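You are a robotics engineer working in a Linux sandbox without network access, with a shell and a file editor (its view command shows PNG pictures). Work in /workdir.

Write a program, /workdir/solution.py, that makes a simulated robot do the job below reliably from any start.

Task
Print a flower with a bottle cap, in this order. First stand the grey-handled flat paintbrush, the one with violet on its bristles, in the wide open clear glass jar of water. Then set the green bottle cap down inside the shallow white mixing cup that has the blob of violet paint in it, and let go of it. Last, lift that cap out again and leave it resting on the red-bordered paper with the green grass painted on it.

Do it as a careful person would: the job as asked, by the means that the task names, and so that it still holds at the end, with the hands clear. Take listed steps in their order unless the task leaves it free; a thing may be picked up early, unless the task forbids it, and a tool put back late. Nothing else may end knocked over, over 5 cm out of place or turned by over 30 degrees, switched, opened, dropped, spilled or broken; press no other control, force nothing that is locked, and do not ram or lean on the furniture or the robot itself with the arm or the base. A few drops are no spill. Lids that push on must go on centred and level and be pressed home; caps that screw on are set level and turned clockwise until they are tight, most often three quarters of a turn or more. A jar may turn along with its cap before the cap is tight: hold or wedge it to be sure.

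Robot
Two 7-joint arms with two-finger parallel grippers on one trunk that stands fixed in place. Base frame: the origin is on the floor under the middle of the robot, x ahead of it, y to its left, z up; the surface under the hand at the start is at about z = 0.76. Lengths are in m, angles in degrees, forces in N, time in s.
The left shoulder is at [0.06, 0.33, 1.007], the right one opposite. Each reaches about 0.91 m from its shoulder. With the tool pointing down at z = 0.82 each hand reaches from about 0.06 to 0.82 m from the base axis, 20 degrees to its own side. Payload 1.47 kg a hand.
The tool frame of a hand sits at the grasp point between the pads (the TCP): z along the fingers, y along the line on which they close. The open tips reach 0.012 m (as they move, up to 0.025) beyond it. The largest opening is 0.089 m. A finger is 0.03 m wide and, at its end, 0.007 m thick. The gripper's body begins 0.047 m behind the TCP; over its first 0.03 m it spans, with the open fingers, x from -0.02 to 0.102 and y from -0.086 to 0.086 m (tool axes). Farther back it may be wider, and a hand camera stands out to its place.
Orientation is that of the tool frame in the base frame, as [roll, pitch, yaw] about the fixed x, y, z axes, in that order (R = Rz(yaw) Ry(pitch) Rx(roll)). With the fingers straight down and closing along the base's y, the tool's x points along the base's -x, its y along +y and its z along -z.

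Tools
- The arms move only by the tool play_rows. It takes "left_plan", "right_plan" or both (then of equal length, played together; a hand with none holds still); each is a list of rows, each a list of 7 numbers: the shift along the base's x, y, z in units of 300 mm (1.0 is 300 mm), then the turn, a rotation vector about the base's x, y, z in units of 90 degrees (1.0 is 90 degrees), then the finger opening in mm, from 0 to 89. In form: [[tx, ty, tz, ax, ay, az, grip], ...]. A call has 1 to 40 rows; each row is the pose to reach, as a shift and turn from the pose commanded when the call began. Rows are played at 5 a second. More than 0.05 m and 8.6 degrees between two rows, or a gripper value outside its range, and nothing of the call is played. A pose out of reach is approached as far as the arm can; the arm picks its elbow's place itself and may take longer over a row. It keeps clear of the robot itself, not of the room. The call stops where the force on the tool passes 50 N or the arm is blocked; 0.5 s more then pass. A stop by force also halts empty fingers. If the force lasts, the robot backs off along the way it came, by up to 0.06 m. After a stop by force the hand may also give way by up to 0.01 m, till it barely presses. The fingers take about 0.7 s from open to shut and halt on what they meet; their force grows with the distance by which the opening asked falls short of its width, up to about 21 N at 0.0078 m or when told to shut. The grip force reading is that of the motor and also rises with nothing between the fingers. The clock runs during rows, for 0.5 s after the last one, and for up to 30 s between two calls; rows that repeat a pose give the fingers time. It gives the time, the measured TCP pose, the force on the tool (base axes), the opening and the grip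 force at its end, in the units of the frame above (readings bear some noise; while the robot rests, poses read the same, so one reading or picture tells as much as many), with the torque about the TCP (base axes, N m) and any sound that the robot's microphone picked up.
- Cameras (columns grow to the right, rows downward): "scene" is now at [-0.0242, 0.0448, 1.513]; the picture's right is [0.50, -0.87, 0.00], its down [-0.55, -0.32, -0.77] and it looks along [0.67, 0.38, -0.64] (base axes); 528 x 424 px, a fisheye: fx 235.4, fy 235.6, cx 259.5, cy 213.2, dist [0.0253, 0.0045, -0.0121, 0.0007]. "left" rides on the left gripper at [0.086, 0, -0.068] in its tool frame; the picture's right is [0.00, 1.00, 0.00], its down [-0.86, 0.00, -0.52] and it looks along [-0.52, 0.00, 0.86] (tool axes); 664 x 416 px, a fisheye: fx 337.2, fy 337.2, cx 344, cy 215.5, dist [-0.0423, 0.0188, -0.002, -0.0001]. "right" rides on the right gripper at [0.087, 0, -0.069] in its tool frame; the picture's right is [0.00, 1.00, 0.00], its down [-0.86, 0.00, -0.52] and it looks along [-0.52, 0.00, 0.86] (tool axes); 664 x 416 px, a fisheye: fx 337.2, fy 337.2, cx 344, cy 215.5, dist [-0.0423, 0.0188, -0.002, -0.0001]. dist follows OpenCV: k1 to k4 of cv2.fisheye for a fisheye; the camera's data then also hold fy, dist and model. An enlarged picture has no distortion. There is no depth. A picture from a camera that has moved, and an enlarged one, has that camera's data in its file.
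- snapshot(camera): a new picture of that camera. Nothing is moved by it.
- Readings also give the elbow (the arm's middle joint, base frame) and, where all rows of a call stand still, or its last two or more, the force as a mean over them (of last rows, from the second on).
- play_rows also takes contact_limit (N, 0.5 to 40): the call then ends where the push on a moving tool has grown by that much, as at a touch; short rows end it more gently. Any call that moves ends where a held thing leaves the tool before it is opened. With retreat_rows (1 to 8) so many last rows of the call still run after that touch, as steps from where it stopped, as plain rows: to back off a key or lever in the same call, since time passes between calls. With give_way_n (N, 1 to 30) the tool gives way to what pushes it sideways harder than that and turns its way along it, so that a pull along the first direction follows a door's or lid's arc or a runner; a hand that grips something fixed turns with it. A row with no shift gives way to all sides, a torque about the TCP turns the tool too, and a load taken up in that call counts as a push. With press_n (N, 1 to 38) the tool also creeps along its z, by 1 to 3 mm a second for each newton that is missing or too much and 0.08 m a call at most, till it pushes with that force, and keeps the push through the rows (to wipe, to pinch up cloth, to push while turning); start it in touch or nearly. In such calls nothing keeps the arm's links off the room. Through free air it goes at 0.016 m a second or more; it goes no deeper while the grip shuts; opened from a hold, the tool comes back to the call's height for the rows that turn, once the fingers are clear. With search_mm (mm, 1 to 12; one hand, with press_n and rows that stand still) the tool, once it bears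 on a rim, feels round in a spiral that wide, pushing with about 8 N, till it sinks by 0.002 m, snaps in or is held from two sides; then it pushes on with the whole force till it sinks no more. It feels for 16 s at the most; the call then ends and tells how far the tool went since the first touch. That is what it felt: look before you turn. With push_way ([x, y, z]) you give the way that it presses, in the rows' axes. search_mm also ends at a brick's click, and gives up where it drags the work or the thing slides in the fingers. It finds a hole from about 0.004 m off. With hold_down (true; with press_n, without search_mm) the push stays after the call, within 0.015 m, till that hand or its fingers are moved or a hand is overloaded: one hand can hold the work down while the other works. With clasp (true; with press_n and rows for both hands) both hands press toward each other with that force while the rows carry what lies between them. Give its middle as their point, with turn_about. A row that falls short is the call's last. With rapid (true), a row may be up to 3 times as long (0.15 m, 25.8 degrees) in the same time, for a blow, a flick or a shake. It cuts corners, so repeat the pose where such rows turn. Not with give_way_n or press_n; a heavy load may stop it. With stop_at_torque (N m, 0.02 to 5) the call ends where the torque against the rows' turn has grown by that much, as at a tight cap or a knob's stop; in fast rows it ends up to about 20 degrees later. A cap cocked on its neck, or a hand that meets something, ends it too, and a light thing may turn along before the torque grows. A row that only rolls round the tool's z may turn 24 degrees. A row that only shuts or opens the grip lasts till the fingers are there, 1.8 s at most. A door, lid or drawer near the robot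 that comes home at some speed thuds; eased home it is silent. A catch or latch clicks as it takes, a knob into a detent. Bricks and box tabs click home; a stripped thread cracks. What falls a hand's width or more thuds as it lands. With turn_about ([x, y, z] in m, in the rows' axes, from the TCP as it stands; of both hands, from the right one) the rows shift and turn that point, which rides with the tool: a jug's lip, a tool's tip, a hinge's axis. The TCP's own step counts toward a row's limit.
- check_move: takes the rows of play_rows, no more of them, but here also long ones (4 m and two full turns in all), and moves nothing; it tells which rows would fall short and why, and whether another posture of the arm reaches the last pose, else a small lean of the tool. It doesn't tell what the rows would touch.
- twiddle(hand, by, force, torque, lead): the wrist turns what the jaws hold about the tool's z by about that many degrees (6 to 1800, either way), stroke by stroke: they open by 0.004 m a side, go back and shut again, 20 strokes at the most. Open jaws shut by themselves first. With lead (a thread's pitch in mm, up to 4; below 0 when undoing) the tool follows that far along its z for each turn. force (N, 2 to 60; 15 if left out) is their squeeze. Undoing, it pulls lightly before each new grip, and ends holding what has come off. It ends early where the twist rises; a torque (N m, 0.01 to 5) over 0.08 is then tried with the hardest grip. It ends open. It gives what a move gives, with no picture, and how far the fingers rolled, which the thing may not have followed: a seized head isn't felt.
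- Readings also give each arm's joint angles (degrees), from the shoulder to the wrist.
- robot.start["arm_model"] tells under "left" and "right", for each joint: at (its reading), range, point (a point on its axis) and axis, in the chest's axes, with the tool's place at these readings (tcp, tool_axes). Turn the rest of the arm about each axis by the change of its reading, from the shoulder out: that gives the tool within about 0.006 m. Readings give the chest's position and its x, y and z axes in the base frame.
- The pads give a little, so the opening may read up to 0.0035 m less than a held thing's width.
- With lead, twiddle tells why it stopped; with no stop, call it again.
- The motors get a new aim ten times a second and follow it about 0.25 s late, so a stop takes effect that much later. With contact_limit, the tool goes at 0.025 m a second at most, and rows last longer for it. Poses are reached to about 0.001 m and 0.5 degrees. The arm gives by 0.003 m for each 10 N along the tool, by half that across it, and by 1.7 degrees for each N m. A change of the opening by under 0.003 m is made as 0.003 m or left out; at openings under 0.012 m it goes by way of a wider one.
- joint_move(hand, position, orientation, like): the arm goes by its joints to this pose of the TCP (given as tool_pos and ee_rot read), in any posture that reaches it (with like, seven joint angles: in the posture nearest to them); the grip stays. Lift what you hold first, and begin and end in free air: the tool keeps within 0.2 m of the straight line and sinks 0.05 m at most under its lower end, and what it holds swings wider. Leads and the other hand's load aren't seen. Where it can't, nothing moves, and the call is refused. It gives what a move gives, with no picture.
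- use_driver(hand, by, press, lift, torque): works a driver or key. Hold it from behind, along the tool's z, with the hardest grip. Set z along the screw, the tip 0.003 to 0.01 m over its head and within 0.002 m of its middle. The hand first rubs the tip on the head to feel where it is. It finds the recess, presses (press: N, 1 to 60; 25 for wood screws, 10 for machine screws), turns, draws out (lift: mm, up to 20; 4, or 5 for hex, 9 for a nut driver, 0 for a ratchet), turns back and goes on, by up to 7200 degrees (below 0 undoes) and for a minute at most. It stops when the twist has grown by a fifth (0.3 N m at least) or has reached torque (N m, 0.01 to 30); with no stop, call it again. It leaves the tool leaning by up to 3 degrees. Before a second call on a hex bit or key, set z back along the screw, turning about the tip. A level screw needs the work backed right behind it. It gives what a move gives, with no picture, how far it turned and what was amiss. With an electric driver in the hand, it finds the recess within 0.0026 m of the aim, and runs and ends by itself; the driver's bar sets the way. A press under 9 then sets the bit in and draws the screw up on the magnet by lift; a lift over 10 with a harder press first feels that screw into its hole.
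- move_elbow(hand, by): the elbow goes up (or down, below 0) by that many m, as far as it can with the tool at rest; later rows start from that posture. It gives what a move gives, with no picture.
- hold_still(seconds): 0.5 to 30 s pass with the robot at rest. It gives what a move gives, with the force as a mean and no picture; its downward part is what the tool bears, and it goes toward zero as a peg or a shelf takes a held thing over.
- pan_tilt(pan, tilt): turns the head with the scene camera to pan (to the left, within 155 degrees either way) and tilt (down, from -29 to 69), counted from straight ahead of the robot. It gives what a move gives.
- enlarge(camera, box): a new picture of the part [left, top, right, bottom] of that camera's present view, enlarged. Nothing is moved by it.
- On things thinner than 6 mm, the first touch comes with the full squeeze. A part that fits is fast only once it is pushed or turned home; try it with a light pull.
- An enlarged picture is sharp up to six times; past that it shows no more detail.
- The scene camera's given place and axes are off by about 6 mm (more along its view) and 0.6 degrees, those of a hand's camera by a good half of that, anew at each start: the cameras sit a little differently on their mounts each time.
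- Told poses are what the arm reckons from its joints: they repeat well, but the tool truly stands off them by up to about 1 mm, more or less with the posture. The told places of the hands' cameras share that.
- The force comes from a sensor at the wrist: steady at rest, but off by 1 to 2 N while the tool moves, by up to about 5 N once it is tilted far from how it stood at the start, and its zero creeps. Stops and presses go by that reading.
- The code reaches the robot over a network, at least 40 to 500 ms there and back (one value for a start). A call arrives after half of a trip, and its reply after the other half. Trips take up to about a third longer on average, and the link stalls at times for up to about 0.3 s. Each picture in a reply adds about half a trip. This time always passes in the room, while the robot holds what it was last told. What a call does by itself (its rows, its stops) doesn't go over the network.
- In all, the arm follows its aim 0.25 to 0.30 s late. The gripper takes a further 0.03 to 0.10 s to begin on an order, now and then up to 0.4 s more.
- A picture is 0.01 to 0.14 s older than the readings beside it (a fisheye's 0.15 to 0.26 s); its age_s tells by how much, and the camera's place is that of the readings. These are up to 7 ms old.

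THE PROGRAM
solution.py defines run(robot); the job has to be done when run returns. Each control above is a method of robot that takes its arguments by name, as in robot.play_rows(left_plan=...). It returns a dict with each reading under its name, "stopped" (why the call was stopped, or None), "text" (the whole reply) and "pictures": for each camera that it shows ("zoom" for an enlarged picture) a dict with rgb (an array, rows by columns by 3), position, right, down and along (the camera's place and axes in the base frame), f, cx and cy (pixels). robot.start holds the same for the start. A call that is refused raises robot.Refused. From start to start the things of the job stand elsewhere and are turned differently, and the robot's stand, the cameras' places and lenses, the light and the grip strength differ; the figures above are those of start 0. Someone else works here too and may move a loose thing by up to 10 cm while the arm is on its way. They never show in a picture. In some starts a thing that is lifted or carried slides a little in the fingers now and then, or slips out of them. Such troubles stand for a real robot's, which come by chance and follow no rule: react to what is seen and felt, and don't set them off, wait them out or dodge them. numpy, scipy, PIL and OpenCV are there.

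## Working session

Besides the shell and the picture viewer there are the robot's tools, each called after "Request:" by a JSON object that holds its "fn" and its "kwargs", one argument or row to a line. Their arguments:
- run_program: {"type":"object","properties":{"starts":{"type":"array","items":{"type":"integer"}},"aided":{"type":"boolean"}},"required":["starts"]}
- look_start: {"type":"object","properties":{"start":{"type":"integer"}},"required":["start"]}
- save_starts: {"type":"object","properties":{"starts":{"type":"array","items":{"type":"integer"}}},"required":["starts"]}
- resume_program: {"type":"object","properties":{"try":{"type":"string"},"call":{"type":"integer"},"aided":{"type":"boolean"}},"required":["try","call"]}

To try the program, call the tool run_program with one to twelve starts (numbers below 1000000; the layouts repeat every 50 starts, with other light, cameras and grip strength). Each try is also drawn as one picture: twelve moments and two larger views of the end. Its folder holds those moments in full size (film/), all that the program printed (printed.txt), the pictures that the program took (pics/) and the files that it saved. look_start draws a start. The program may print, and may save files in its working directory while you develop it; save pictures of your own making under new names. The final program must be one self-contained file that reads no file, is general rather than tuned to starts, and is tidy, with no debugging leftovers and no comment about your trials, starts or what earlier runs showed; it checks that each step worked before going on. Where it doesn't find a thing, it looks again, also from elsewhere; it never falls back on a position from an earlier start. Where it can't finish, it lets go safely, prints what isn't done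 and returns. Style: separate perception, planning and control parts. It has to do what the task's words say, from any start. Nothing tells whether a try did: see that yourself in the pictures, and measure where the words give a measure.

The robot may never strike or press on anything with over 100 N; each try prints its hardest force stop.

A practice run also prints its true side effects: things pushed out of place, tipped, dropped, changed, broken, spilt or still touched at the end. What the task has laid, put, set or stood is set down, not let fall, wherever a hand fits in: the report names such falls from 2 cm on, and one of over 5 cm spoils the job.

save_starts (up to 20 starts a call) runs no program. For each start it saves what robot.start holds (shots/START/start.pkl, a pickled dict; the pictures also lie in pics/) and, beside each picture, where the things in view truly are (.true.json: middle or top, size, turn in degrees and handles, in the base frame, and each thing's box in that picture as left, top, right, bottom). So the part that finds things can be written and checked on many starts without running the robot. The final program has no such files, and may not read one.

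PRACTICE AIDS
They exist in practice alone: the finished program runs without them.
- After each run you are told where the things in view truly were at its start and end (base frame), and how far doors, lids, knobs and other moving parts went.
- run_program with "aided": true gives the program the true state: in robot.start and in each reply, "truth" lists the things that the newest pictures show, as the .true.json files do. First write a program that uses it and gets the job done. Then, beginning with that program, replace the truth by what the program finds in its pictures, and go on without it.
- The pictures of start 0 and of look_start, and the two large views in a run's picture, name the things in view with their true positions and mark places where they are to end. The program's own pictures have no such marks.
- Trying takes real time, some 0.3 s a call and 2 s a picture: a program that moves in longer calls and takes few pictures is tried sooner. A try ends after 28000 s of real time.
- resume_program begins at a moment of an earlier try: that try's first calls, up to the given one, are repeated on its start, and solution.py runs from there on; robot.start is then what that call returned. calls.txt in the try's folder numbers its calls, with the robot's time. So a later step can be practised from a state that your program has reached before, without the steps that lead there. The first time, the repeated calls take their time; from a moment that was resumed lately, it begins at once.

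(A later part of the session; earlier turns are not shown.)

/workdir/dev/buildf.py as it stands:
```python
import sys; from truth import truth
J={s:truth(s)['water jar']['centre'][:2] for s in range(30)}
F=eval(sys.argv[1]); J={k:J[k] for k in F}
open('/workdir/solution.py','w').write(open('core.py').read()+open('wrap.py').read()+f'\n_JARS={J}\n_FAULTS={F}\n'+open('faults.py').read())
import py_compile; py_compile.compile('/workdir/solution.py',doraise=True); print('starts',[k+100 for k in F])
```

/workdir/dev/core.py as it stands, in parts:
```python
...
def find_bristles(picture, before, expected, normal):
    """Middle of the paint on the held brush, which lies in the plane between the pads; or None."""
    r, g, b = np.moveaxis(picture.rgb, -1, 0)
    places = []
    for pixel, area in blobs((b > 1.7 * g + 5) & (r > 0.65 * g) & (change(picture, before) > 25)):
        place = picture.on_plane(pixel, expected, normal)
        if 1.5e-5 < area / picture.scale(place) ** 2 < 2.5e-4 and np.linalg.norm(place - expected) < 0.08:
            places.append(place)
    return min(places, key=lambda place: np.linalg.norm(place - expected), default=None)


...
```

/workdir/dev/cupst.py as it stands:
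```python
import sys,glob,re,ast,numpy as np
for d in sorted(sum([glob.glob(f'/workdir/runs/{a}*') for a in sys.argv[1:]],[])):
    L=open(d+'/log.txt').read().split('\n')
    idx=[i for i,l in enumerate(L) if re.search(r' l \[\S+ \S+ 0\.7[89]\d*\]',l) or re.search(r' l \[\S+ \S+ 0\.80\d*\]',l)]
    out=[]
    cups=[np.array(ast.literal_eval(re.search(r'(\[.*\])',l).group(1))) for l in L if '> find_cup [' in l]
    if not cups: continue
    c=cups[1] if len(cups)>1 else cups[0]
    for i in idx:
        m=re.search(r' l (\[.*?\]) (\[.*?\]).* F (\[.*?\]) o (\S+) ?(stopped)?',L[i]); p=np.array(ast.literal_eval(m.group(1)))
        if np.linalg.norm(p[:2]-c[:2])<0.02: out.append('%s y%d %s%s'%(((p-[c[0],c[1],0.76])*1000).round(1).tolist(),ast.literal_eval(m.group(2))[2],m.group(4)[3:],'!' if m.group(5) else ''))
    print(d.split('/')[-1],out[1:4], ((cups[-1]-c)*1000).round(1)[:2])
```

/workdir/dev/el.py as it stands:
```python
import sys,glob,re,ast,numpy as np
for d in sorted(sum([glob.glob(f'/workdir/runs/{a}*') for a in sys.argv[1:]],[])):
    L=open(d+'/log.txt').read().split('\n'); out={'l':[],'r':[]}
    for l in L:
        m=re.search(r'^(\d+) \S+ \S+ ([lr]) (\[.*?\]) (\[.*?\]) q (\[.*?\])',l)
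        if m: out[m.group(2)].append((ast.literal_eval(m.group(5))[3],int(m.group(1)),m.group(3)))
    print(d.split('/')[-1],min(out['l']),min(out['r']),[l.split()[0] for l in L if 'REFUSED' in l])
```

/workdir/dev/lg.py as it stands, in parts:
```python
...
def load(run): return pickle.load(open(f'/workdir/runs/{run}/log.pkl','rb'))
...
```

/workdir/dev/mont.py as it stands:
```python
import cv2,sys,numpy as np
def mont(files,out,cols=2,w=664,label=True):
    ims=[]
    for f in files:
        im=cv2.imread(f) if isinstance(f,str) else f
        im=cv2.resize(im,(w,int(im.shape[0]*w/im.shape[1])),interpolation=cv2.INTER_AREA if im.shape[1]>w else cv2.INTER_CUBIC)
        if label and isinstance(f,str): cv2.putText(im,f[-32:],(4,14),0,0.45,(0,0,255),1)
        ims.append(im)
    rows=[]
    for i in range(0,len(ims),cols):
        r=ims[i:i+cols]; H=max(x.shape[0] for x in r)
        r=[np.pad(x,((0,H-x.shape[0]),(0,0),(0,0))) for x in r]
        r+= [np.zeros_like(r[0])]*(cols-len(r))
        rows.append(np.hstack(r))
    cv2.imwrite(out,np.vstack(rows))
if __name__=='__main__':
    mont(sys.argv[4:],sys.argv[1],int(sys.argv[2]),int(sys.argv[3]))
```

Request:
{"fn": "run_program", "kwargs": {
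  "starts": [103,173,162,179,75,76,77,78,163,166,171,174]
}}

```text
start 103: the program ran to its end; ended at 134 s after 81 calls; force stops 0; side effects: none; picture: runs/018_start103/film.png
truly, at the start (base frame, m): wide flat paintbrush middle [0.563, -0.021, 0.794], turned 66.0 degrees; water jar middle [0.737, -0.085, 0.804], turned 136.0 degrees; bottle cap middle [0.731, 0.353, 0.766], turned -117.0 degrees; mixing cup middle [0.583, 0.013, 0.775], turned -90.0 degrees; grass painting middle [0.611, 0.099, 0.76], its own corners [[0.537, 0.203, 0.76], [0.54, -0.008, 0.76], [0.688, -0.005, 0.76], [0.687, 0.205, 0.76]], 100% lying open; spare mixing cup middle [0.61, -0.205, 0.775], turned -50.0 degrees; violet paint jar middle [0.605, 0.083, 0.779], turned -98.0 degrees
truly, at the end (base frame, m): wide flat paintbrush middle [0.756, -0.091, 0.845], turned 155.0 degrees; water jar middle [0.737, -0.085, 0.804], turned 136.0 degrees; bottle cap middle [0.642, 0.151, 0.767], turned -169.0 degrees; mixing cup middle [0.582, 0.008, 0.775], turned -91.0 degrees; grass painting middle [0.611, 0.099, 0.76], its own corners [[0.538, 0.203, 0.76], [0.54, -0.008, 0.76], [0.687, -0.006, 0.76], [0.688, 0.204, 0.76]], 100% lying open; sponge middle [0.58, -0.46, 0.776]; blank drawing sheet middle [0.595, 0.485, 0.76], its own corners [[0.514, 0.584, 0.76], [0.529, 0.375, 0.76], [0.676, 0.385, 0.76], [0.662, 0.595, 0.76]], 100% lying open; fine liner brush middle [0.62, -0.34, 0.77], turned 0.0 degrees; round paintbrush middle [0.622, -0.3, 0.771], turned 0.0 degrees; paint jar lid middle [0.64, 0.315, 0.765], turned -70.0 degrees; pen drawer middle [0.454, 0.48, 0.656], slid to 0.0 (shut 0.0, open 0.32)
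truly, parts that move: pen drawer slides from 0 (shut) to 320 (open) mm: 0 at the start, 0 to 0 on the way, 0 at the end; spare paint drawer slides from 0 (shut) to 320 (open) mm: 0 at the start, 0 to 0 on the way, 0 at the end
Done: stand the brush in the water jar
Done: set the cap down in the mixing cup
Done: leave the cap on the grass paper

start 173: the program ran to its end; ended at 126 s after 85 calls; force stops 0; side effects: none; picture: runs/018_start173/film.png
truly, at the start (base frame, m): wide flat paintbrush middle [0.513, -0.121, 0.794], turned 66.0 degrees; water jar middle [0.942, -0.229, 0.804], turned -19.0 degrees; bottle cap middle [0.514, 0.142, 0.766], turned 113.0 degrees; mixing cup middle [0.533, -0.087, 0.775], turned -90.0 degrees; grass painting middle [0.561, -0.001, 0.76], its own corners [[0.487, 0.103, 0.76], [0.49, -0.108, 0.76], [0.638, -0.105, 0.76], [0.637, 0.105, 0.76]], 100% lying open; violet paint jar middle [0.555, -0.017, 0.779], turned -98.0 degrees; spare mixing cup middle [0.56, -0.305, 0.775], turned -50.0 degrees; paint jar lid middle [0.59, 0.215, 0.765], turned -70.0 degrees
truly, at the end (base frame, m): water jar middle [0.942, -0.229, 0.804], turned -19.0 degrees; bottle cap middle [0.588, 0.059, 0.767], turned 166.0 degrees; mixing cup middle [0.534, -0.086, 0.775], turned -91.0 degrees; grass painting middle [0.561, 0.0, 0.76], its own corners [[0.488, 0.104, 0.76], [0.491, -0.107, 0.76], [0.638, -0.104, 0.76], [0.638, 0.106, 0.76]], 100% lying open; blank drawing sheet middle [0.545, 0.385, 0.76], its own corners [[0.464, 0.484, 0.76], [0.479, 0.275, 0.76], [0.626, 0.285, 0.76], [0.612, 0.495, 0.76]], 100% lying open; fine liner brush middle [0.57, -0.44, 0.77], turned 0.0 degrees; sponge middle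 [0.53, -0.56, 0.776]; round paintbrush middle [0.572, -0.4, 0.771], turned 0.0 degrees; spare mixing cup middle [0.56, -0.305, 0.775], turned -50.0 degrees; postcard-size canvas board middle [0.515, 0.625, 0.762], turned -95.0 degrees; brush rest middle [0.625, -0.42, 0.77], turned -90.0 degrees; paint jar lid middle [0.59, 0.215, 0.765], turned -70.0 degrees; pen cap middle [0.625, 0.593, 0.766], turned 5.0 degrees
Done: stand the brush in the water jar
Done: set the cap down in the mixing cup
Done: leave the cap on the grass paper

start 162: the program ran to its end; ended at 122 s after 85 calls; force stops 0; side effects: none; picture: runs/018_start162/film.png
truly, at the start (base frame, m): wide flat paintbrush middle [0.613, -0.121, 0.794], turned 66.0 degrees; water jar middle [0.779, -0.312, 0.804], turned 61.0 degrees; bottle cap middle [0.462, 0.213, 0.766], turned 44.0 degrees; mixing cup middle [0.633, -0.087, 0.775], turned -90.0 degrees; grass painting middle [0.661, -0.001, 0.76], its own corners [[0.587, 0.103, 0.76], [0.59, -0.108, 0.76], [0.738, -0.105, 0.76], [0.737, 0.105, 0.76]], 100% lying open; spare mixing cup middle [0.66, -0.305, 0.775], turned -50.0 degrees; violet paint jar middle [0.655, -0.017, 0.779], turned -98.0 degrees; round paintbrush middle [0.672, -0.4, 0.771], turned 0.0 degrees
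truly, at the end (base frame, m): wide flat paintbrush middle [0.797, -0.319, 0.845], turned 151.0 degrees; water jar middle [0.779, -0.312, 0.804], turned 61.0 degrees; bottle cap middle [0.692, 0.057, 0.767], turned 18.0 degrees; mixing cup middle [0.632, -0.089, 0.775], turned -90.0 degrees; grass painting middle [0.66, -0.002, 0.76], its own corners [[0.586, 0.101, 0.76], [0.591, -0.11, 0.76], [0.738, -0.105, 0.76], [0.735, 0.105, 0.76]], 100% lying open; blank drawing sheet middle [0.645, 0.385, 0.76], its own corners [[0.564, 0.484, 0.76], [0.579, 0.275, 0.76], [0.726, 0.285, 0.76], [0.712, 0.495, 0.76]], 100% lying open; sponge middle [0.63, -0.56, 0.776]; fine liner brush middle [0.67, -0.44, 0.77], turned 0.0 degrees; round paintbrush middle [0.672, -0.4, 0.771], turned 0.0 degrees; spare mixing cup middle [0.66, -0.305, 0.775], turned -50.0 degrees; pen drawer middle [0.504, 0.38, 0.656], slid to 0.0 (shut 0.0, open 0.32); spare paint drawer middle [0.503, -0.38, 0.656], slid to 0.0 (shut 0.0, open 0.32)
truly, parts that move: pen drawer slides from 0 (shut) to 320 (open) mm: 0 at the start, 0 to 0 on the way, 0 at the end; spare paint drawer slides from 0 (shut) to 320 (open) mm: 0 at the start, 0 to 0 on the way, 0 at the end
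Done: stand the brush in the water jar
Done: set the cap down in the mixing cup
Done: leave the cap on the grass paper

start 179: the program ran to its end; ended at 123 s after 81 calls; force stops 0; side effects: none; picture: runs/018_start179/film.png
truly, at the start (base frame, m): wide flat paintbrush middle [0.563, -0.121, 0.794], turned 66.0 degrees; water jar middle [0.82, -0.27, 0.804], turned 147.0 degrees; bottle cap middle [0.716, 0.131, 0.766], turned 138.0 degrees; mixing cup middle [0.583, -0.087, 0.775], turned -90.0 degrees; grass painting middle [0.611, 0.0, 0.76], its own corners [[0.537, 0.103, 0.76], [0.54, -0.108, 0.76], [0.688, -0.104, 0.76], [0.687, 0.105, 0.76]], 100% lying open; spare mixing cup middle [0.61, -0.305, 0.775], turned -50.0 degrees
truly, at the end (base frame, m): wide flat paintbrush middle [0.836, -0.281, 0.845], turned 136.0 degrees; water jar middle [0.82, -0.27, 0.804], turned 147.0 degrees; bottle cap middle [0.639, 0.058, 0.767], turned 70.0 degrees; mixing cup middle [0.581, -0.089, 0.775], turned -90.0 degrees; grass painting middle [0.611, 0.0, 0.76], its own corners [[0.537, 0.103, 0.76], [0.54, -0.108, 0.76], [0.688, -0.104, 0.76], [0.687, 0.105, 0.76]], 100% lying open; blank drawing sheet middle [0.595, 0.385, 0.76], its own corners [[0.514, 0.485, 0.76], [0.529, 0.275, 0.76], [0.676, 0.285, 0.76], [0.661, 0.495, 0.76]], 100% lying open; sponge middle [0.58, -0.56, 0.776]; fine liner brush middle [0.621, -0.44, 0.77], turned 0.0 degrees; round paintbrush middle [0.622, -0.4, 0.771], turned 0.0 degrees; spare mixing cup middle [0.61, -0.305, 0.775], turned -50.0 degrees; postcard-size canvas board middle [0.565, 0.625, 0.762], turned -95.0 degrees; pen drawer middle [0.454, 0.38, 0.656], slid to 0.0 (shut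 0.0, open 0.32); brush rest middle [0.675, -0.42, 0.77], turned -90.0 degrees
truly, parts that move: pen drawer slides from 0 (shut) to 320 (open) mm: 0 at the start, 0 to 0 on the way, 0 at the end
Done: stand the brush in the water jar
Done: set the cap down in the mixing cup
Done: leave the cap on the grass paper

start 75: the program ran to its end; ended at 132 s after 81 calls; force stops 0; side effects: none; picture: runs/018_start75/film.png
truly, at the start (base frame, m): wide flat paintbrush middle [0.563, -0.121, 0.794], turned 66.0 degrees; water jar middle [0.796, -0.166, 0.804], turned 101.0 degrees; bottle cap middle [0.45, 0.089, 0.766], turned 73.0 degrees; mixing cup middle [0.583, -0.087, 0.775], turned -90.0 degrees; grass painting middle [0.611, 0.0, 0.76], its own corners [[0.537, 0.103, 0.76], [0.54, -0.108, 0.76], [0.688, -0.104, 0.76], [0.687, 0.105, 0.76]], 100% lying open; violet paint jar middle [0.605, -0.017, 0.779], turned -98.0 degrees; spare mixing cup middle [0.61, -0.305, 0.775], turned -50.0 degrees
truly, at the end (base frame, m): wide flat paintbrush middle [0.813, -0.176, 0.845], turned 159.0 degrees; water jar middle [0.796, -0.166, 0.804], turned 101.0 degrees; bottle cap middle [0.639, 0.056, 0.767], turned 79.0 degrees; mixing cup middle [0.581, -0.089, 0.775], turned -91.0 degrees; grass painting middle [0.611, 0.0, 0.76], its own corners [[0.537, 0.103, 0.76], [0.54, -0.108, 0.76], [0.688, -0.104, 0.76], [0.687, 0.105, 0.76]], 100% lying open; blank drawing sheet middle [0.595, 0.385, 0.76], its own corners [[0.514, 0.485, 0.76], [0.529, 0.275, 0.76], [0.676, 0.285, 0.76], [0.661, 0.495, 0.76]], 100% lying open; sponge middle [0.58, -0.56, 0.776]; fine liner brush middle [0.621, -0.44, 0.77], turned 0.0 degrees; round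 paintbrush middle [0.622, -0.4, 0.771], turned 0.0 degrees; spare mixing cup middle [0.61, -0.305, 0.775], turned -50.0 degrees; postcard-size canvas board middle [0.565, 0.625, 0.762], turned -95.0 degrees; pen drawer middle [0.454, 0.38, 0.656], slid to 0.0 (shut 0.0, open 0.32); brush rest middle [0.675, -0.42, 0.77], turned -90.0 degrees
truly, parts that move: pen drawer slides from 0 (shut) to 320 (open) mm: 0 at the start, 0 to 0 on the way, 0 at the end
Done: stand the brush in the water jar
Done: set the cap down in the mixing cup
Done: leave the cap on the grass paper

start 76: the program ran to its end; ended at 135 s after 86 calls; force stops 0; side effects: none; picture: runs/018_start76/film.png
truly, at the start (base frame, m): wide flat paintbrush middle [0.613, -0.121, 0.794], turned 66.0 degrees; water jar middle [0.866, -0.151, 0.804], turned 84.0 degrees; bottle cap middle [0.452, 0.269, 0.766], turned 23.0 degrees; mixing cup middle [0.633, -0.087, 0.775], turned -90.0 degrees; grass painting middle [0.661, -0.001, 0.76], its own corners [[0.587, 0.103, 0.76], [0.59, -0.108, 0.76], [0.738, -0.105, 0.76], [0.737, 0.105, 0.76]], 100% lying open; violet paint jar middle [0.655, -0.017, 0.779], turned -98.0 degrees
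truly, at the end (base frame, m): wide flat paintbrush middle [0.849, -0.142, 0.845], turned -30.0 degrees; water jar middle [0.866, -0.151, 0.804], turned 84.0 degrees; bottle cap middle [0.686, 0.057, 0.767], turned 37.0 degrees; mixing cup middle [0.631, -0.09, 0.775], turned -90.0 degrees; grass painting middle [0.66, -0.002, 0.76], its own corners [[0.587, 0.102, 0.76], [0.59, -0.109, 0.76], [0.737, -0.106, 0.76], [0.737, 0.104, 0.76]], 100% lying open; blank drawing sheet middle [0.645, 0.385, 0.76], its own corners [[0.564, 0.484, 0.76], [0.579, 0.275, 0.76], [0.726, 0.285, 0.76], [0.712, 0.495, 0.76]], 100% lying open; sponge middle [0.63, -0.56, 0.776]; fine liner brush middle [0.67, -0.44, 0.77], turned 0.0 degrees; round paintbrush middle [0.672, -0.4, 0.771], turned 0.0 degrees; spare mixing cup middle [0.66, -0.305, 0.775], turned -50.0 degrees; spare paint drawer middle [0.503, -0.38, 0.656], slid to 0.0 (shut 0.0, open 0.32); pen drawer middle [0.504, 0.38, 0.656], slid to 0.0 (shut 0.0, open 0.32)
truly, parts that move: pen drawer slides from 0 (shut) to 320 (open) mm: 0 at the start, 0 to 0 on the way, 0 at the end; spare paint drawer slides from 0 (shut) to 320 (open) mm: 0 at the start, 0 to 0 on the way, 0 at the end
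Done: stand the brush in the water jar
Done: set the cap down in the mixing cup
Done: leave the cap on the grass paper

start 77: the program ran to its end; ended at 149 s after 87 calls; force stops 0; side effects: none; picture: runs/018_start77/film.png
truly, at the start (base frame, m): wide flat paintbrush middle [0.613, -0.071, 0.794], turned 66.0 degrees; water jar middle [0.867, -0.374, 0.804], turned 1.0 degrees; bottle cap middle [0.514, 0.05, 0.766], turned 25.0 degrees; mixing cup middle [0.633, -0.037, 0.775], turned -90.0 degrees; grass painting middle [0.661, 0.049, 0.76], its own corners [[0.587, 0.153, 0.76], [0.59, -0.058, 0.76], [0.738, -0.055, 0.76], [0.737, 0.155, 0.76]], 100% lying open; violet paint jar middle [0.655, 0.033, 0.779], turned -98.0 degrees
truly, at the end (base frame, m): wide flat paintbrush middle [0.88, -0.388, 0.844], turned 130.0 degrees; water jar middle [0.867, -0.374, 0.804], turned 1.0 degrees; bottle cap middle [0.689, 0.106, 0.767], turned 47.0 degrees; mixing cup middle [0.632, -0.038, 0.775], turned -91.0 degrees; grass painting middle [0.661, 0.049, 0.76], its own corners [[0.587, 0.152, 0.76], [0.59, -0.058, 0.76], [0.738, -0.055, 0.76], [0.737, 0.155, 0.76]], 100% lying open; sponge middle [0.63, -0.51, 0.776]; blank drawing sheet middle [0.645, 0.435, 0.76], its own corners [[0.564, 0.534, 0.76], [0.579, 0.325, 0.76], [0.726, 0.335, 0.76], [0.712, 0.545, 0.76]], 100% lying open; fine liner brush middle [0.67, -0.39, 0.77], turned 0.0 degrees; pen drawer middle [0.504, 0.43, 0.656], slid to 0.0 (shut 0.0, open 0.32); round paintbrush middle [0.672, -0.35, 0.771], turned 0.0 degrees
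truly, parts that move: pen drawer slides from 0 (shut) to 320 (open) mm: 0 at the start, 0 to 0 on the way, 0 at the end; spare paint drawer slides from 0 (shut) to 320 (open) mm: 0 at the start, 0 to 0 on the way, 0 at the end
Done: stand the brush in the water jar
Done: set the cap down in the mixing cup
Done: leave the cap on the grass paper

start 78: the program ran to its end; ended at 137 s after 81 calls; force stops 0; side effects: none; picture: runs/018_start78/film.png
truly, at the start (base frame, m): wide flat paintbrush middle [0.513, -0.071, 0.794], turned 66.0 degrees; water jar middle [0.761, -0.132, 0.804], turned -114.0 degrees; bottle cap middle [0.698, 0.355, 0.766], turned 113.0 degrees; mixing cup middle [0.533, -0.037, 0.775], turned -90.0 degrees; grass painting middle [0.561, 0.05, 0.76], its own corners [[0.487, 0.153, 0.76], [0.49, -0.058, 0.76], [0.638, -0.054, 0.76], [0.637, 0.155, 0.76]], 100% lying open; violet paint jar middle [0.555, 0.033, 0.779], turned -98.0 degrees; spare mixing cup middle [0.56, -0.255, 0.775], turned -50.0 degrees
truly, at the end (base frame, m): wide flat paintbrush middle [0.778, -0.14, 0.845], turned 154.0 degrees; water jar middle [0.761, -0.132, 0.804], turned -114.0 degrees; bottle cap middle [0.588, 0.11, 0.767], turned 124.0 degrees; mixing cup middle [0.534, -0.037, 0.775], turned -89.0 degrees; grass painting middle [0.561, 0.049, 0.76], its own corners [[0.487, 0.153, 0.76], [0.49, -0.058, 0.76], [0.638, -0.054, 0.76], [0.637, 0.155, 0.76]], 100% lying open; sponge middle [0.53, -0.51, 0.776]; blank drawing sheet middle [0.545, 0.435, 0.76], its own corners [[0.464, 0.535, 0.76], [0.479, 0.325, 0.76], [0.626, 0.335, 0.76], [0.611, 0.545, 0.76]], 100% lying open; fine liner brush middle [0.571, -0.39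, 0.77], turned 0.0 degrees; round paintbrush middle [0.572, -0.35, 0.771], turned 0.0 degrees; spare mixing cup middle [0.56, -0.255, 0.775], turned -50.0 degrees; brush rest middle [0.625, -0.37, 0.77], turned -90.0 degrees; paint jar lid middle [0.59, 0.265, 0.765], turned -70.0 degrees; postcard-size canvas board middle [0.515, 0.675, 0.762], turned -95.0 degrees
truly, parts that move: pen drawer slides from 0 (shut) to 320 (open) mm: 0 at the start, 0 to 0 on the way, 0 at the end; desk fan vanes turns from 0 (shut) to 180 (open) degrees: 0 at the start, 0 to 0 on the way, 0 at the end; desk fan speed dial turns from 0 (shut) to 120 (open) degrees: 0 at the start, 0 to 0 on the way, 0 at the end
Done: stand the brush in the water jar
Done: set the cap down in the mixing cup
Done: leave the cap on the grass paper

start 163: the program ran to its end; ended at 145 s after 82 calls; force stops 0; side effects: none; picture: runs/018_start163/film.png
truly, at the start (base frame, m): wide flat paintbrush middle [0.613, -0.071, 0.794], turned 66.0 degrees; water jar middle [0.859, -0.198, 0.804], turned -60.0 degrees; bottle cap middle [0.513, 0.089, 0.766], turned -167.0 degrees; mixing cup middle [0.633, -0.037, 0.775], turned -90.0 degrees; grass painting middle [0.661, 0.05, 0.76], its own corners [[0.587, 0.153, 0.76], [0.59, -0.058, 0.76], [0.738, -0.054, 0.76], [0.737, 0.155, 0.76]], 100% lying open
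truly, at the end (base frame, m): wide flat paintbrush middle [0.879, -0.201, 0.845], turned 165.0 degrees; water jar middle [0.859, -0.198, 0.804], turned -60.0 degrees; bottle cap middle [0.687, 0.106, 0.767], turned -149.0 degrees; mixing cup middle [0.632, -0.039, 0.775], turned -89.0 degrees; grass painting middle [0.66, 0.048, 0.76], its own corners [[0.586, 0.15, 0.76], [0.59, -0.06, 0.76], [0.737, -0.056, 0.76], [0.735, 0.154, 0.76]], 100% lying open; sponge middle [0.63, -0.51, 0.776]; blank drawing sheet middle [0.645, 0.435, 0.76], its own corners [[0.564, 0.535, 0.76], [0.579, 0.325, 0.76], [0.726, 0.335, 0.76], [0.711, 0.545, 0.76]], 100% lying open; fine liner brush middle [0.671, -0.39, 0.77], turned 0.0 degrees; round paintbrush middle [0.672, -0.35, 0.771], turned 0.0 degrees; pen drawer middle [0.504, 0.43, 0.656], slid to 0.0 (shut 0.0, open 0.32)
truly, parts that move: pen drawer slides from 0 (shut) to 320 (open) mm: 0 at the start, 0 to 0 on the way, 0 at the end; spare paint drawer slides from 0 (shut) to 320 (open) mm: 0 at the start, 0 to 0 on the way, 0 at the end
Done: stand the brush in the water jar
Done: set the cap down in the mixing cup
Done: leave the cap on the grass paper

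start 166: the program ran to its end; ended at 144 s after 85 calls; force stops 0; side effects: none; picture: runs/018_start166/film.png
truly, at the start (base frame, m): wide flat paintbrush middle [0.563, -0.121, 0.794], turned 66.0 degrees; water jar middle [0.792, -0.445, 0.804], turned 14.0 degrees; bottle cap middle [0.391, 0.153, 0.766], turned 50.0 degrees; mixing cup middle [0.583, -0.087, 0.775], turned -90.0 degrees; grass painting middle [0.611, -0.001, 0.76], its own corners [[0.537, 0.103, 0.76], [0.54, -0.108, 0.76], [0.688, -0.105, 0.76], [0.687, 0.105, 0.76]], 100% lying open; spare mixing cup middle [0.61, -0.305, 0.775], turned -50.0 degrees; round paintbrush middle [0.622, -0.4, 0.771], turned 0.0 degrees; fine liner brush middle [0.62, -0.44, 0.77], turned 0.0 degrees; violet paint jar middle [0.605, -0.017, 0.779], turned -98.0 degrees; brush rest middle [0.675, -0.42, 0.77], turned -90.0 degrees; sponge middle [0.58, -0.56, 0.776]
truly, at the end (base frame, m): wide flat paintbrush middle [0.777, -0.433, 0.845], turned -36.0 degrees; water jar middle [0.792, -0.445, 0.804], turned 14.0 degrees; bottle cap middle [0.64, 0.058, 0.767], turned 16.0 degrees; mixing cup middle [0.582, -0.088, 0.775], turned -90.0 degrees; grass painting middle [0.611, 0.0, 0.76], its own corners [[0.538, 0.103, 0.76], [0.54, -0.108, 0.76], [0.688, -0.104, 0.76], [0.687, 0.105, 0.76]], 100% lying open; blank drawing sheet middle [0.595, 0.385, 0.76], its own corners [[0.514, 0.484, 0.76], [0.529, 0.275, 0.76], [0.676, 0.285, 0.76], [0.662, 0.495, 0.76]], 100% lying open; sponge middle [0.58, -0.56, 0.776]; fine liner brush middle [0.62, -0.44, 0.77], turned 0.0 degrees; round paintbrush middle [0.622, -0.4, 0.771], turned 0.0 degrees; spare mixing cup middle [0.61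, -0.305, 0.775], turned -50.0 degrees; postcard-size canvas board middle [0.565, 0.625, 0.762], turned -95.0 degrees; pen drawer middle [0.454, 0.38, 0.656], slid to 0.0 (shut 0.0, open 0.32); brush rest middle [0.675, -0.42, 0.77], turned -90.0 degrees
truly, parts that move: pen drawer slides from 0 (shut) to 320 (open) mm: 0 at the start, 0 to 0 on the way, 0 at the end
Done: stand the brush in the water jar
Done: set the cap down in the mixing cup
Done: leave the cap on the grass paper

start 171: the program ran to its end; ended at 127 s after 87 calls; force stops 0; side effects: none; picture: runs/018_start171/film.png
truly, at the start (base frame, m): wide flat paintbrush middle [0.513, -0.021, 0.794], turned 66.0 degrees; water jar middle [0.746, -0.041, 0.804], turned 86.0 degrees; bottle cap middle [0.354, 0.27, 0.766], turned -150.0 degrees; mixing cup middle [0.533, 0.013, 0.775], turned -90.0 degrees; grass painting middle [0.561, 0.1, 0.76], its own corners [[0.487, 0.203, 0.76], [0.49, -0.008, 0.76], [0.638, -0.004, 0.76], [0.637, 0.205, 0.76]], 100% lying open; spare mixing cup middle [0.56, -0.205, 0.775], turned -50.0 degrees; violet paint jar middle [0.555, 0.083, 0.779], turned -98.0 degrees; round paintbrush middle [0.572, -0.3, 0.771], turned 0.0 degrees; fine liner brush middle [0.571, -0.34, 0.77], turned 0.0 degrees
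truly, at the end (base frame, m): wide flat paintbrush middle [0.764, -0.048, 0.846], turned 157.0 degrees; water jar middle [0.746, -0.041, 0.804], turned 86.0 degrees; bottle cap middle [0.587, 0.156, 0.767], turned -148.0 degrees; mixing cup middle [0.532, 0.012, 0.775], turned -90.0 degrees; grass painting middle [0.561, 0.099, 0.76], its own corners [[0.488, 0.203, 0.76], [0.49, -0.008, 0.76], [0.637, -0.005, 0.76], [0.638, 0.205, 0.76]], 100% lying open; sponge middle [0.53, -0.46, 0.776]; blank drawing sheet middle [0.545, 0.485, 0.76], its own corners [[0.464, 0.585, 0.76], [0.479, 0.375, 0.76], [0.626, 0.385, 0.76], [0.611, 0.595, 0.76]], 100% lying open; fine liner brush middle [0.571, -0.34, 0.77], turned 0.0 degrees; round paintbrush middle [0.572, -0.3, 0.771], turned 0.0 degrees; paint jar lid middle [0.59, 0.315, 0.765], turned -70.0 degrees; brush rest middle [0.625, -0.32, 0.77], turned -90.0 degrees; spare mixing cup middle [0.56, -0.205, 0.775], turned -50.0 degrees; paint jar lid middle [0.665, 0.285, 0.794], turned -80.0 degrees
Done: stand the brush in the water jar
Done: set the cap down in the mixing cup
Done: leave the cap on the grass paper

start 174: the program ran to its end; ended at 161 s after 89 calls; force stops 0; side effects: none; picture: runs/018_start174/film.png
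truly, at the start (base frame, m): wide flat paintbrush middle [0.513, -0.021, 0.794], turned 66.0 degrees; water jar middle [0.778, -0.068, 0.804], turned 7.0 degrees; bottle cap middle [0.281, 0.352, 0.766], turned 27.0 degrees; mixing cup middle [0.533, 0.013, 0.775], turned -90.0 degrees; grass painting middle [0.561, 0.1, 0.76], its own corners [[0.487, 0.203, 0.76], [0.49, -0.008, 0.76], [0.638, -0.004, 0.76], [0.637, 0.205, 0.76]], 100% lying open; violet paint jar middle [0.555, 0.083, 0.779], turned -98.0 degrees; paint jar lid middle [0.59, 0.315, 0.765], turned -70.0 degrees; paint jar lid middle [0.665, 0.285, 0.794], turned -80.0 degrees; white paint jar middle [0.665, 0.285, 0.779], turned -80.0 degrees; spare mixing cup middle [0.56, -0.205, 0.775], turned -50.0 degrees
truly, at the end (base frame, m): wide flat paintbrush middle [0.797, -0.067, 0.844], turned -178.0 degrees; water jar middle [0.778, -0.068, 0.804], turned 7.0 degrees; bottle cap middle [0.587, 0.153, 0.767], turned -6.0 degrees; mixing cup middle [0.531, 0.01, 0.775], turned -90.0 degrees; grass painting middle [0.561, 0.099, 0.76], its own corners [[0.488, 0.203, 0.76], [0.49, -0.008, 0.76], [0.637, -0.005, 0.76], [0.637, 0.204, 0.76]], 100% lying open; sponge middle [0.53, -0.46, 0.776]; blank drawing sheet middle [0.545, 0.485, 0.76], its own corners [[0.464, 0.585, 0.76], [0.479, 0.375, 0.76], [0.626, 0.385, 0.76], [0.611, 0.595, 0.76]], 100% lying open; fine liner brush middle [0.571, -0.34, 0.77], turned 0.0 degrees; round paintbrush middle [0.572, -0.3, 0.771], turned 0.0 degrees; paint jar lid middle [0.59, 0.315, 0.765], turned -70.0 degrees; brush rest middle [0.625, -0.32, 0.77], turned -90.0 degrees; spare mixing cup middle [0.56, -0.205, 0.775], turned -50.0 degrees; paint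 jar lid middle [0.665, 0.285, 0.794], turned -80.0 degrees
Done: stand the brush in the water jar
Done: set the cap down in the mixing cup
Done: leave the cap on the grass paper
```

```bash
cd /workdir/dev; cp core.py core_v3.py; python3 sm.py 018 | cut -c1-330; python3 cupst.py 018; python3 el.py 018
```

```text
018_start103 n 81 jar 4 brush z [((0.796), (-0.021))] cap 4 cup 3 o ['0.0067'] ['0.0067']  r0.9234 l0.7879 l0.7884 []
018_start162 n 85 jar 5 brush z [((0.798), (-0.031))] cap 2 cup 4 o ['0.0067'] ['0.0067']  r0.9257 l0.7904 l0.7881 []
018_start163 n 82 jar 3 brush z [((0.798), (-0.028))] cap 2 cup 1 o ['0.0067'] ['0.0067']  r0.9272 l0.7913 l0.7889 ['21 joint_move REFUSED it found no way there; nothing moved']
018_start166 n 85 jar 4 brush z [((0.796), (-0.008))] cap 0 cup 1 o ['0.0067'] ['0.0065']  r0.9291 l0.7909 l0.7889 []
018_start171 n 87 jar 3 brush z [((0.798), (-0.024))] cap 2 cup 2 o ['0.0067'] ['0.0067']  r0.9252 l0.7906 l0.7889 []
018_start173 n 85 jar 3 brush z [((0.793), (-0.007))] cap 2 cup 2 o ['0.0067'] ['0.0067']  r0.9223 l0.7908 l0.7885 []
018_start174 n 89 jar 6 brush z [((0.796), (-0.007))] cap 3 cup 3 o ['0.0067'] ['0.0067']  r0.9245 l0.7905 l0.7889 []
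018_start179 n 81 jar 5 brush z [((0.796), (-0.021))] cap 2 cup 3 o ['0.0069'] ['0.0069']  r0.9256 l0.7907 l0.7889 []
018_start75 n 81 jar 3 brush z [((0.798), (-0.031))] cap 1 cup 2 o ['0.0063'] ['0.0063']  r0.9279 l0.7909 l0.7887 []
018_start76 n 86 jar 7 brush z [((0.797), (-0.019))] cap 1 cup 3 o ['0.0067'] ['0.0067']  r0.9237 l0.7904 l0.7894 ['21 joint_move REFUSED it found no way there; nothing moved']
018_start77 n 87 jar 7 brush z [((0.797), (-0.018))] cap 2 cup 3 o ['0.0067'] ['0.0067']  r0.9234 l0.7907 l0.7886 ['26 joint_move REFUSED it found no way there; nothing moved']
018_start78 n 81 jar 4 brush z [((0.796), (-0.02))] cap 3 cup 2 o ['0.0068'] ['0.0065']  r0.9284 l0.7907 l0.7891 []
018_start103 ['[0.5, -0.2, 27.5] y9 327', '[-0.7, -2.9, 29.9] y9 324', '[-0.7, -2.4, 30.1] y8 281'] [ 0.9 -2.2]
018_start162 ['[0.1, 0.5, 29.8] y-36 328', '[0.2, -0.2, 30.0] y-16 328', '[0.2, -0.2, 30.0] y-16 277'] [ 0.  -0.3]
018_start163 ['[0.3, -0.4, 31.3] y-32 328', '[0.5, 0.2, 30.6] y-42 328', '[0.5, 0.1, 30.7] y-42 275'] [-0.2  0. ]
018_start166 ['[-0.1, -0.6, 30.0] y-39 329', '[-1.5, -0.2, 30.8] y2 329', '[-1.5, -0.2, 31.0] y2 276'] [-0.8 -0.7]
018_start171 ['[-0.2, -0.3, 30.6] y-34 327', '[0.5, -1.0, 30.8] y-44 332', '[0.4, -1.0, 30.9] y-44 275'] [ 0.3 -0.7]
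018_start173 ['[0.0, 0.1, 30.9] y-42 327', '[1.7, 0.4, 30.6] y-61 335', '[1.8, 0.4, 30.7] y-61 275'] [0.7 0.6]
018_start174 ['[0.3, 0.6, 30.7] y-34 327', '[-0.3, -1.5, 30.7] y-24 335', '[-0.5, -1.4, 30.5] y-24 275'] [-0.6 -1.2]
018_start179 ['[-0.1, 0.0, 30.6] y-28 327', '[-0.8, -1.7, 30.5] y-39 327', '[-0.8, -1.7, 30.5] y-39 281'] [-0.6 -1.5]
018_start75 ['[0.3, -0.1, 30.9] y-38 324', '[-1.7, -1.7, 30.5] y-39 327', '[-1.7, -1.7, 30.6] y-39 276'] [-1.4 -1. ]
018_start76 ['[-0.5, -0.7, 29.7] y-36 331', '[-1.0, -1.1, 31.1] y-66 331', '[-1.0, -1.2, 31.2] y-66 281'] [-1.  -1.6]
018_start77 ['[-0.1, 0.1, 30.9] y-33 326', '[-0.8, -0.9, 30.4] y-43 323', '[-0.8, -0.9, 30.5] y-43 275'] [ 0.3 -0.2]
018_start78 ['[-0.3, 0.4, 29.8] y-38 329', '[1.2, 0.2, 30.6] y-78 332', '[1.3, 0.2, 30.7] y-78 279'] [0.  0.7]
018_start103 (44, 40, '[0.7346, 0.3563, 0.9803]') (82, 21, '[0.7361, -0.0837, 1.0878]') []
018_start162 (30, 84, '[0.692, 0.0586, 0.9742]') (83, 25, '[0.7786, -0.3122, 1.0885]') []
018_start163 (50, 81, '[0.6873, 0.1066, 0.9793]') (38, 24, '[0.8575, -0.1967, 1.0906]') ['21']
018_start166 (66, 61, '[0.5826, -0.0874, 0.8705]') (75, 25, '[0.7929, -0.445, 1.0893]') []
018_start171 (94, 86, '[0.5878, 0.1558, 0.9803]') (74, 21, '[0.7454, -0.0388, 1.0896]') []
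018_start173 (82, 55, '[0.5308, -0.0905, 0.8694]') (50, 30, '[0.9162, -0.2214, 0.9223]') []
018_start174 (95, 88, '[0.5864, 0.1542, 0.9795]') (66, 21, '[0.7805, -0.0668, 1.0879]') []
018_start179 (28, 40, '[0.7162, 0.1323, 0.9804]') (68, 21, '[0.8184, -0.27, 1.0888]') []
018_start75 (66, 51, '[0.5805, -0.0897, 0.8696]') (71, 21, '[0.7956, -0.1661, 1.0891]') []
018_start76 (34, 85, '[0.6864, 0.0564, 0.9793]') (49, 22, '[0.8488, -0.1448, 1.0877]') ['21']
018_start77 (48, 86, '[0.6915, 0.1054, 0.9799]') (43, 27, '[0.8663, -0.3713, 1.088]') ['26']
018_start78 (66, 40, '[0.6974, 0.3596, 0.9803]') (80, 21, '[0.7599, -0.1319, 1.0884]') []
```

View /workdir/runs/018_start173/film.png

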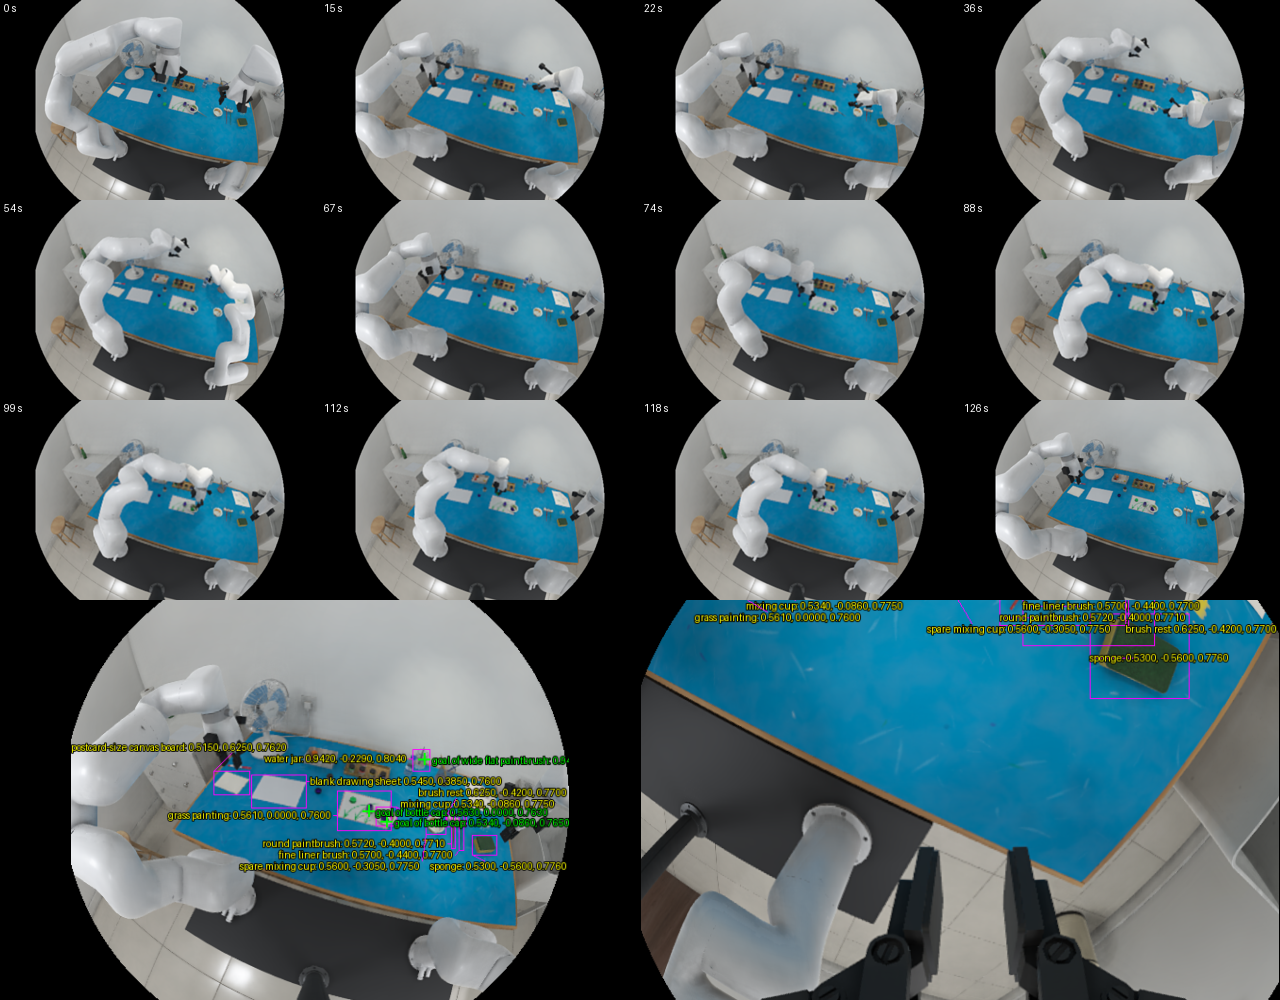

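```bash
cd /workdir/dev; cat > endpics.py <<'E'
import sys,glob,cv2,json,numpy as np
from mont import mont
fs=[]
for d in sorted(sum([glob.glob(f'/workdir/runs/{a}*') for a in sys.argv[1:]],[])):
    P=sorted(glob.glob(d+'/pics/*.png')); zs=[p for p in P if 'zoom' in p]
    def cam(p): return np.array(json.load(open(p[:-3]+'json'))['position'])
    first_left=[p for p in P if p.endswith('left.png') and '000_' not in p][0]
    z=[p for p in zs if p<first_left][-2]
    a=cv2.resize(cv2.imread(z),(300,300),interpolation=cv2.INTER_AREA); b=cv2.imread([p for p in P if p.endswith('left.png')][-1])[60:360,190:490]
    im=np.hstack([a,b]); cv2.putText(im,d.split('_')[-1],(4,18),0,0.6,(0,0,255),2); fs.append(im)
mont(fs,'/workdir/view/a.png',3,600)
E
python3 endpics.py 018
```

```text
(no output)
```

View /workdir/view/a.png

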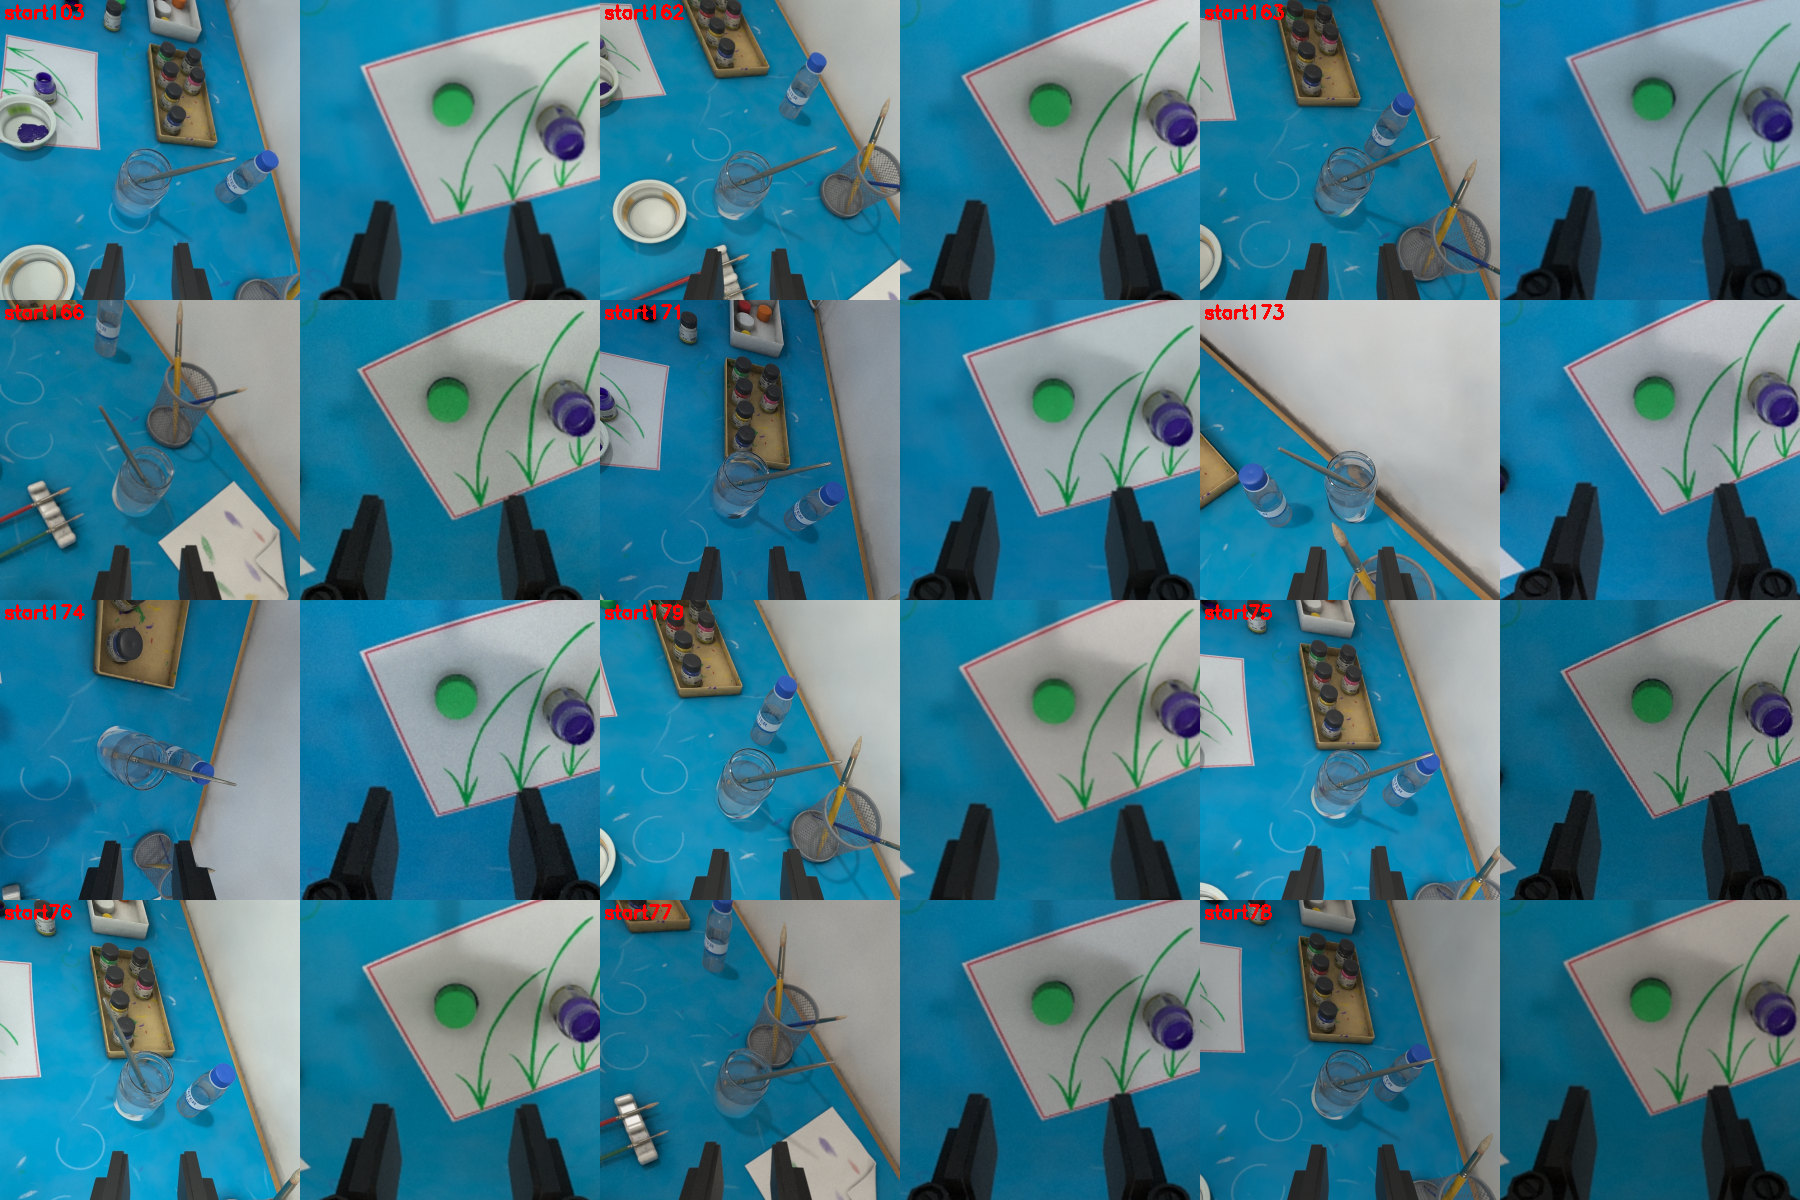

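```bash
cd /workdir/dev; sed -i 's|np.linalg.norm(place - expected) < 0.08:|np.linalg.norm(place - expected) < 0.12:|' core.py; grep -n "expected) <" core.py; python3 buildf.py "{17:('swing',38,0.0),18:('swing',-30,0.015),19:('jar1',(0.05,0.07)),20:('jar2',(-0.03,-0.02)),21:('cup',(-0.03,0.06)),22:('cap',(0.008,0.004))}"
```

```text
408:        if 1.5e-5 < area / picture.scale(place) ** 2 < 2.5e-4 and np.linalg.norm(place - expected) < 0.12:
starts [117, 118, 119, 120, 121, 122]
```

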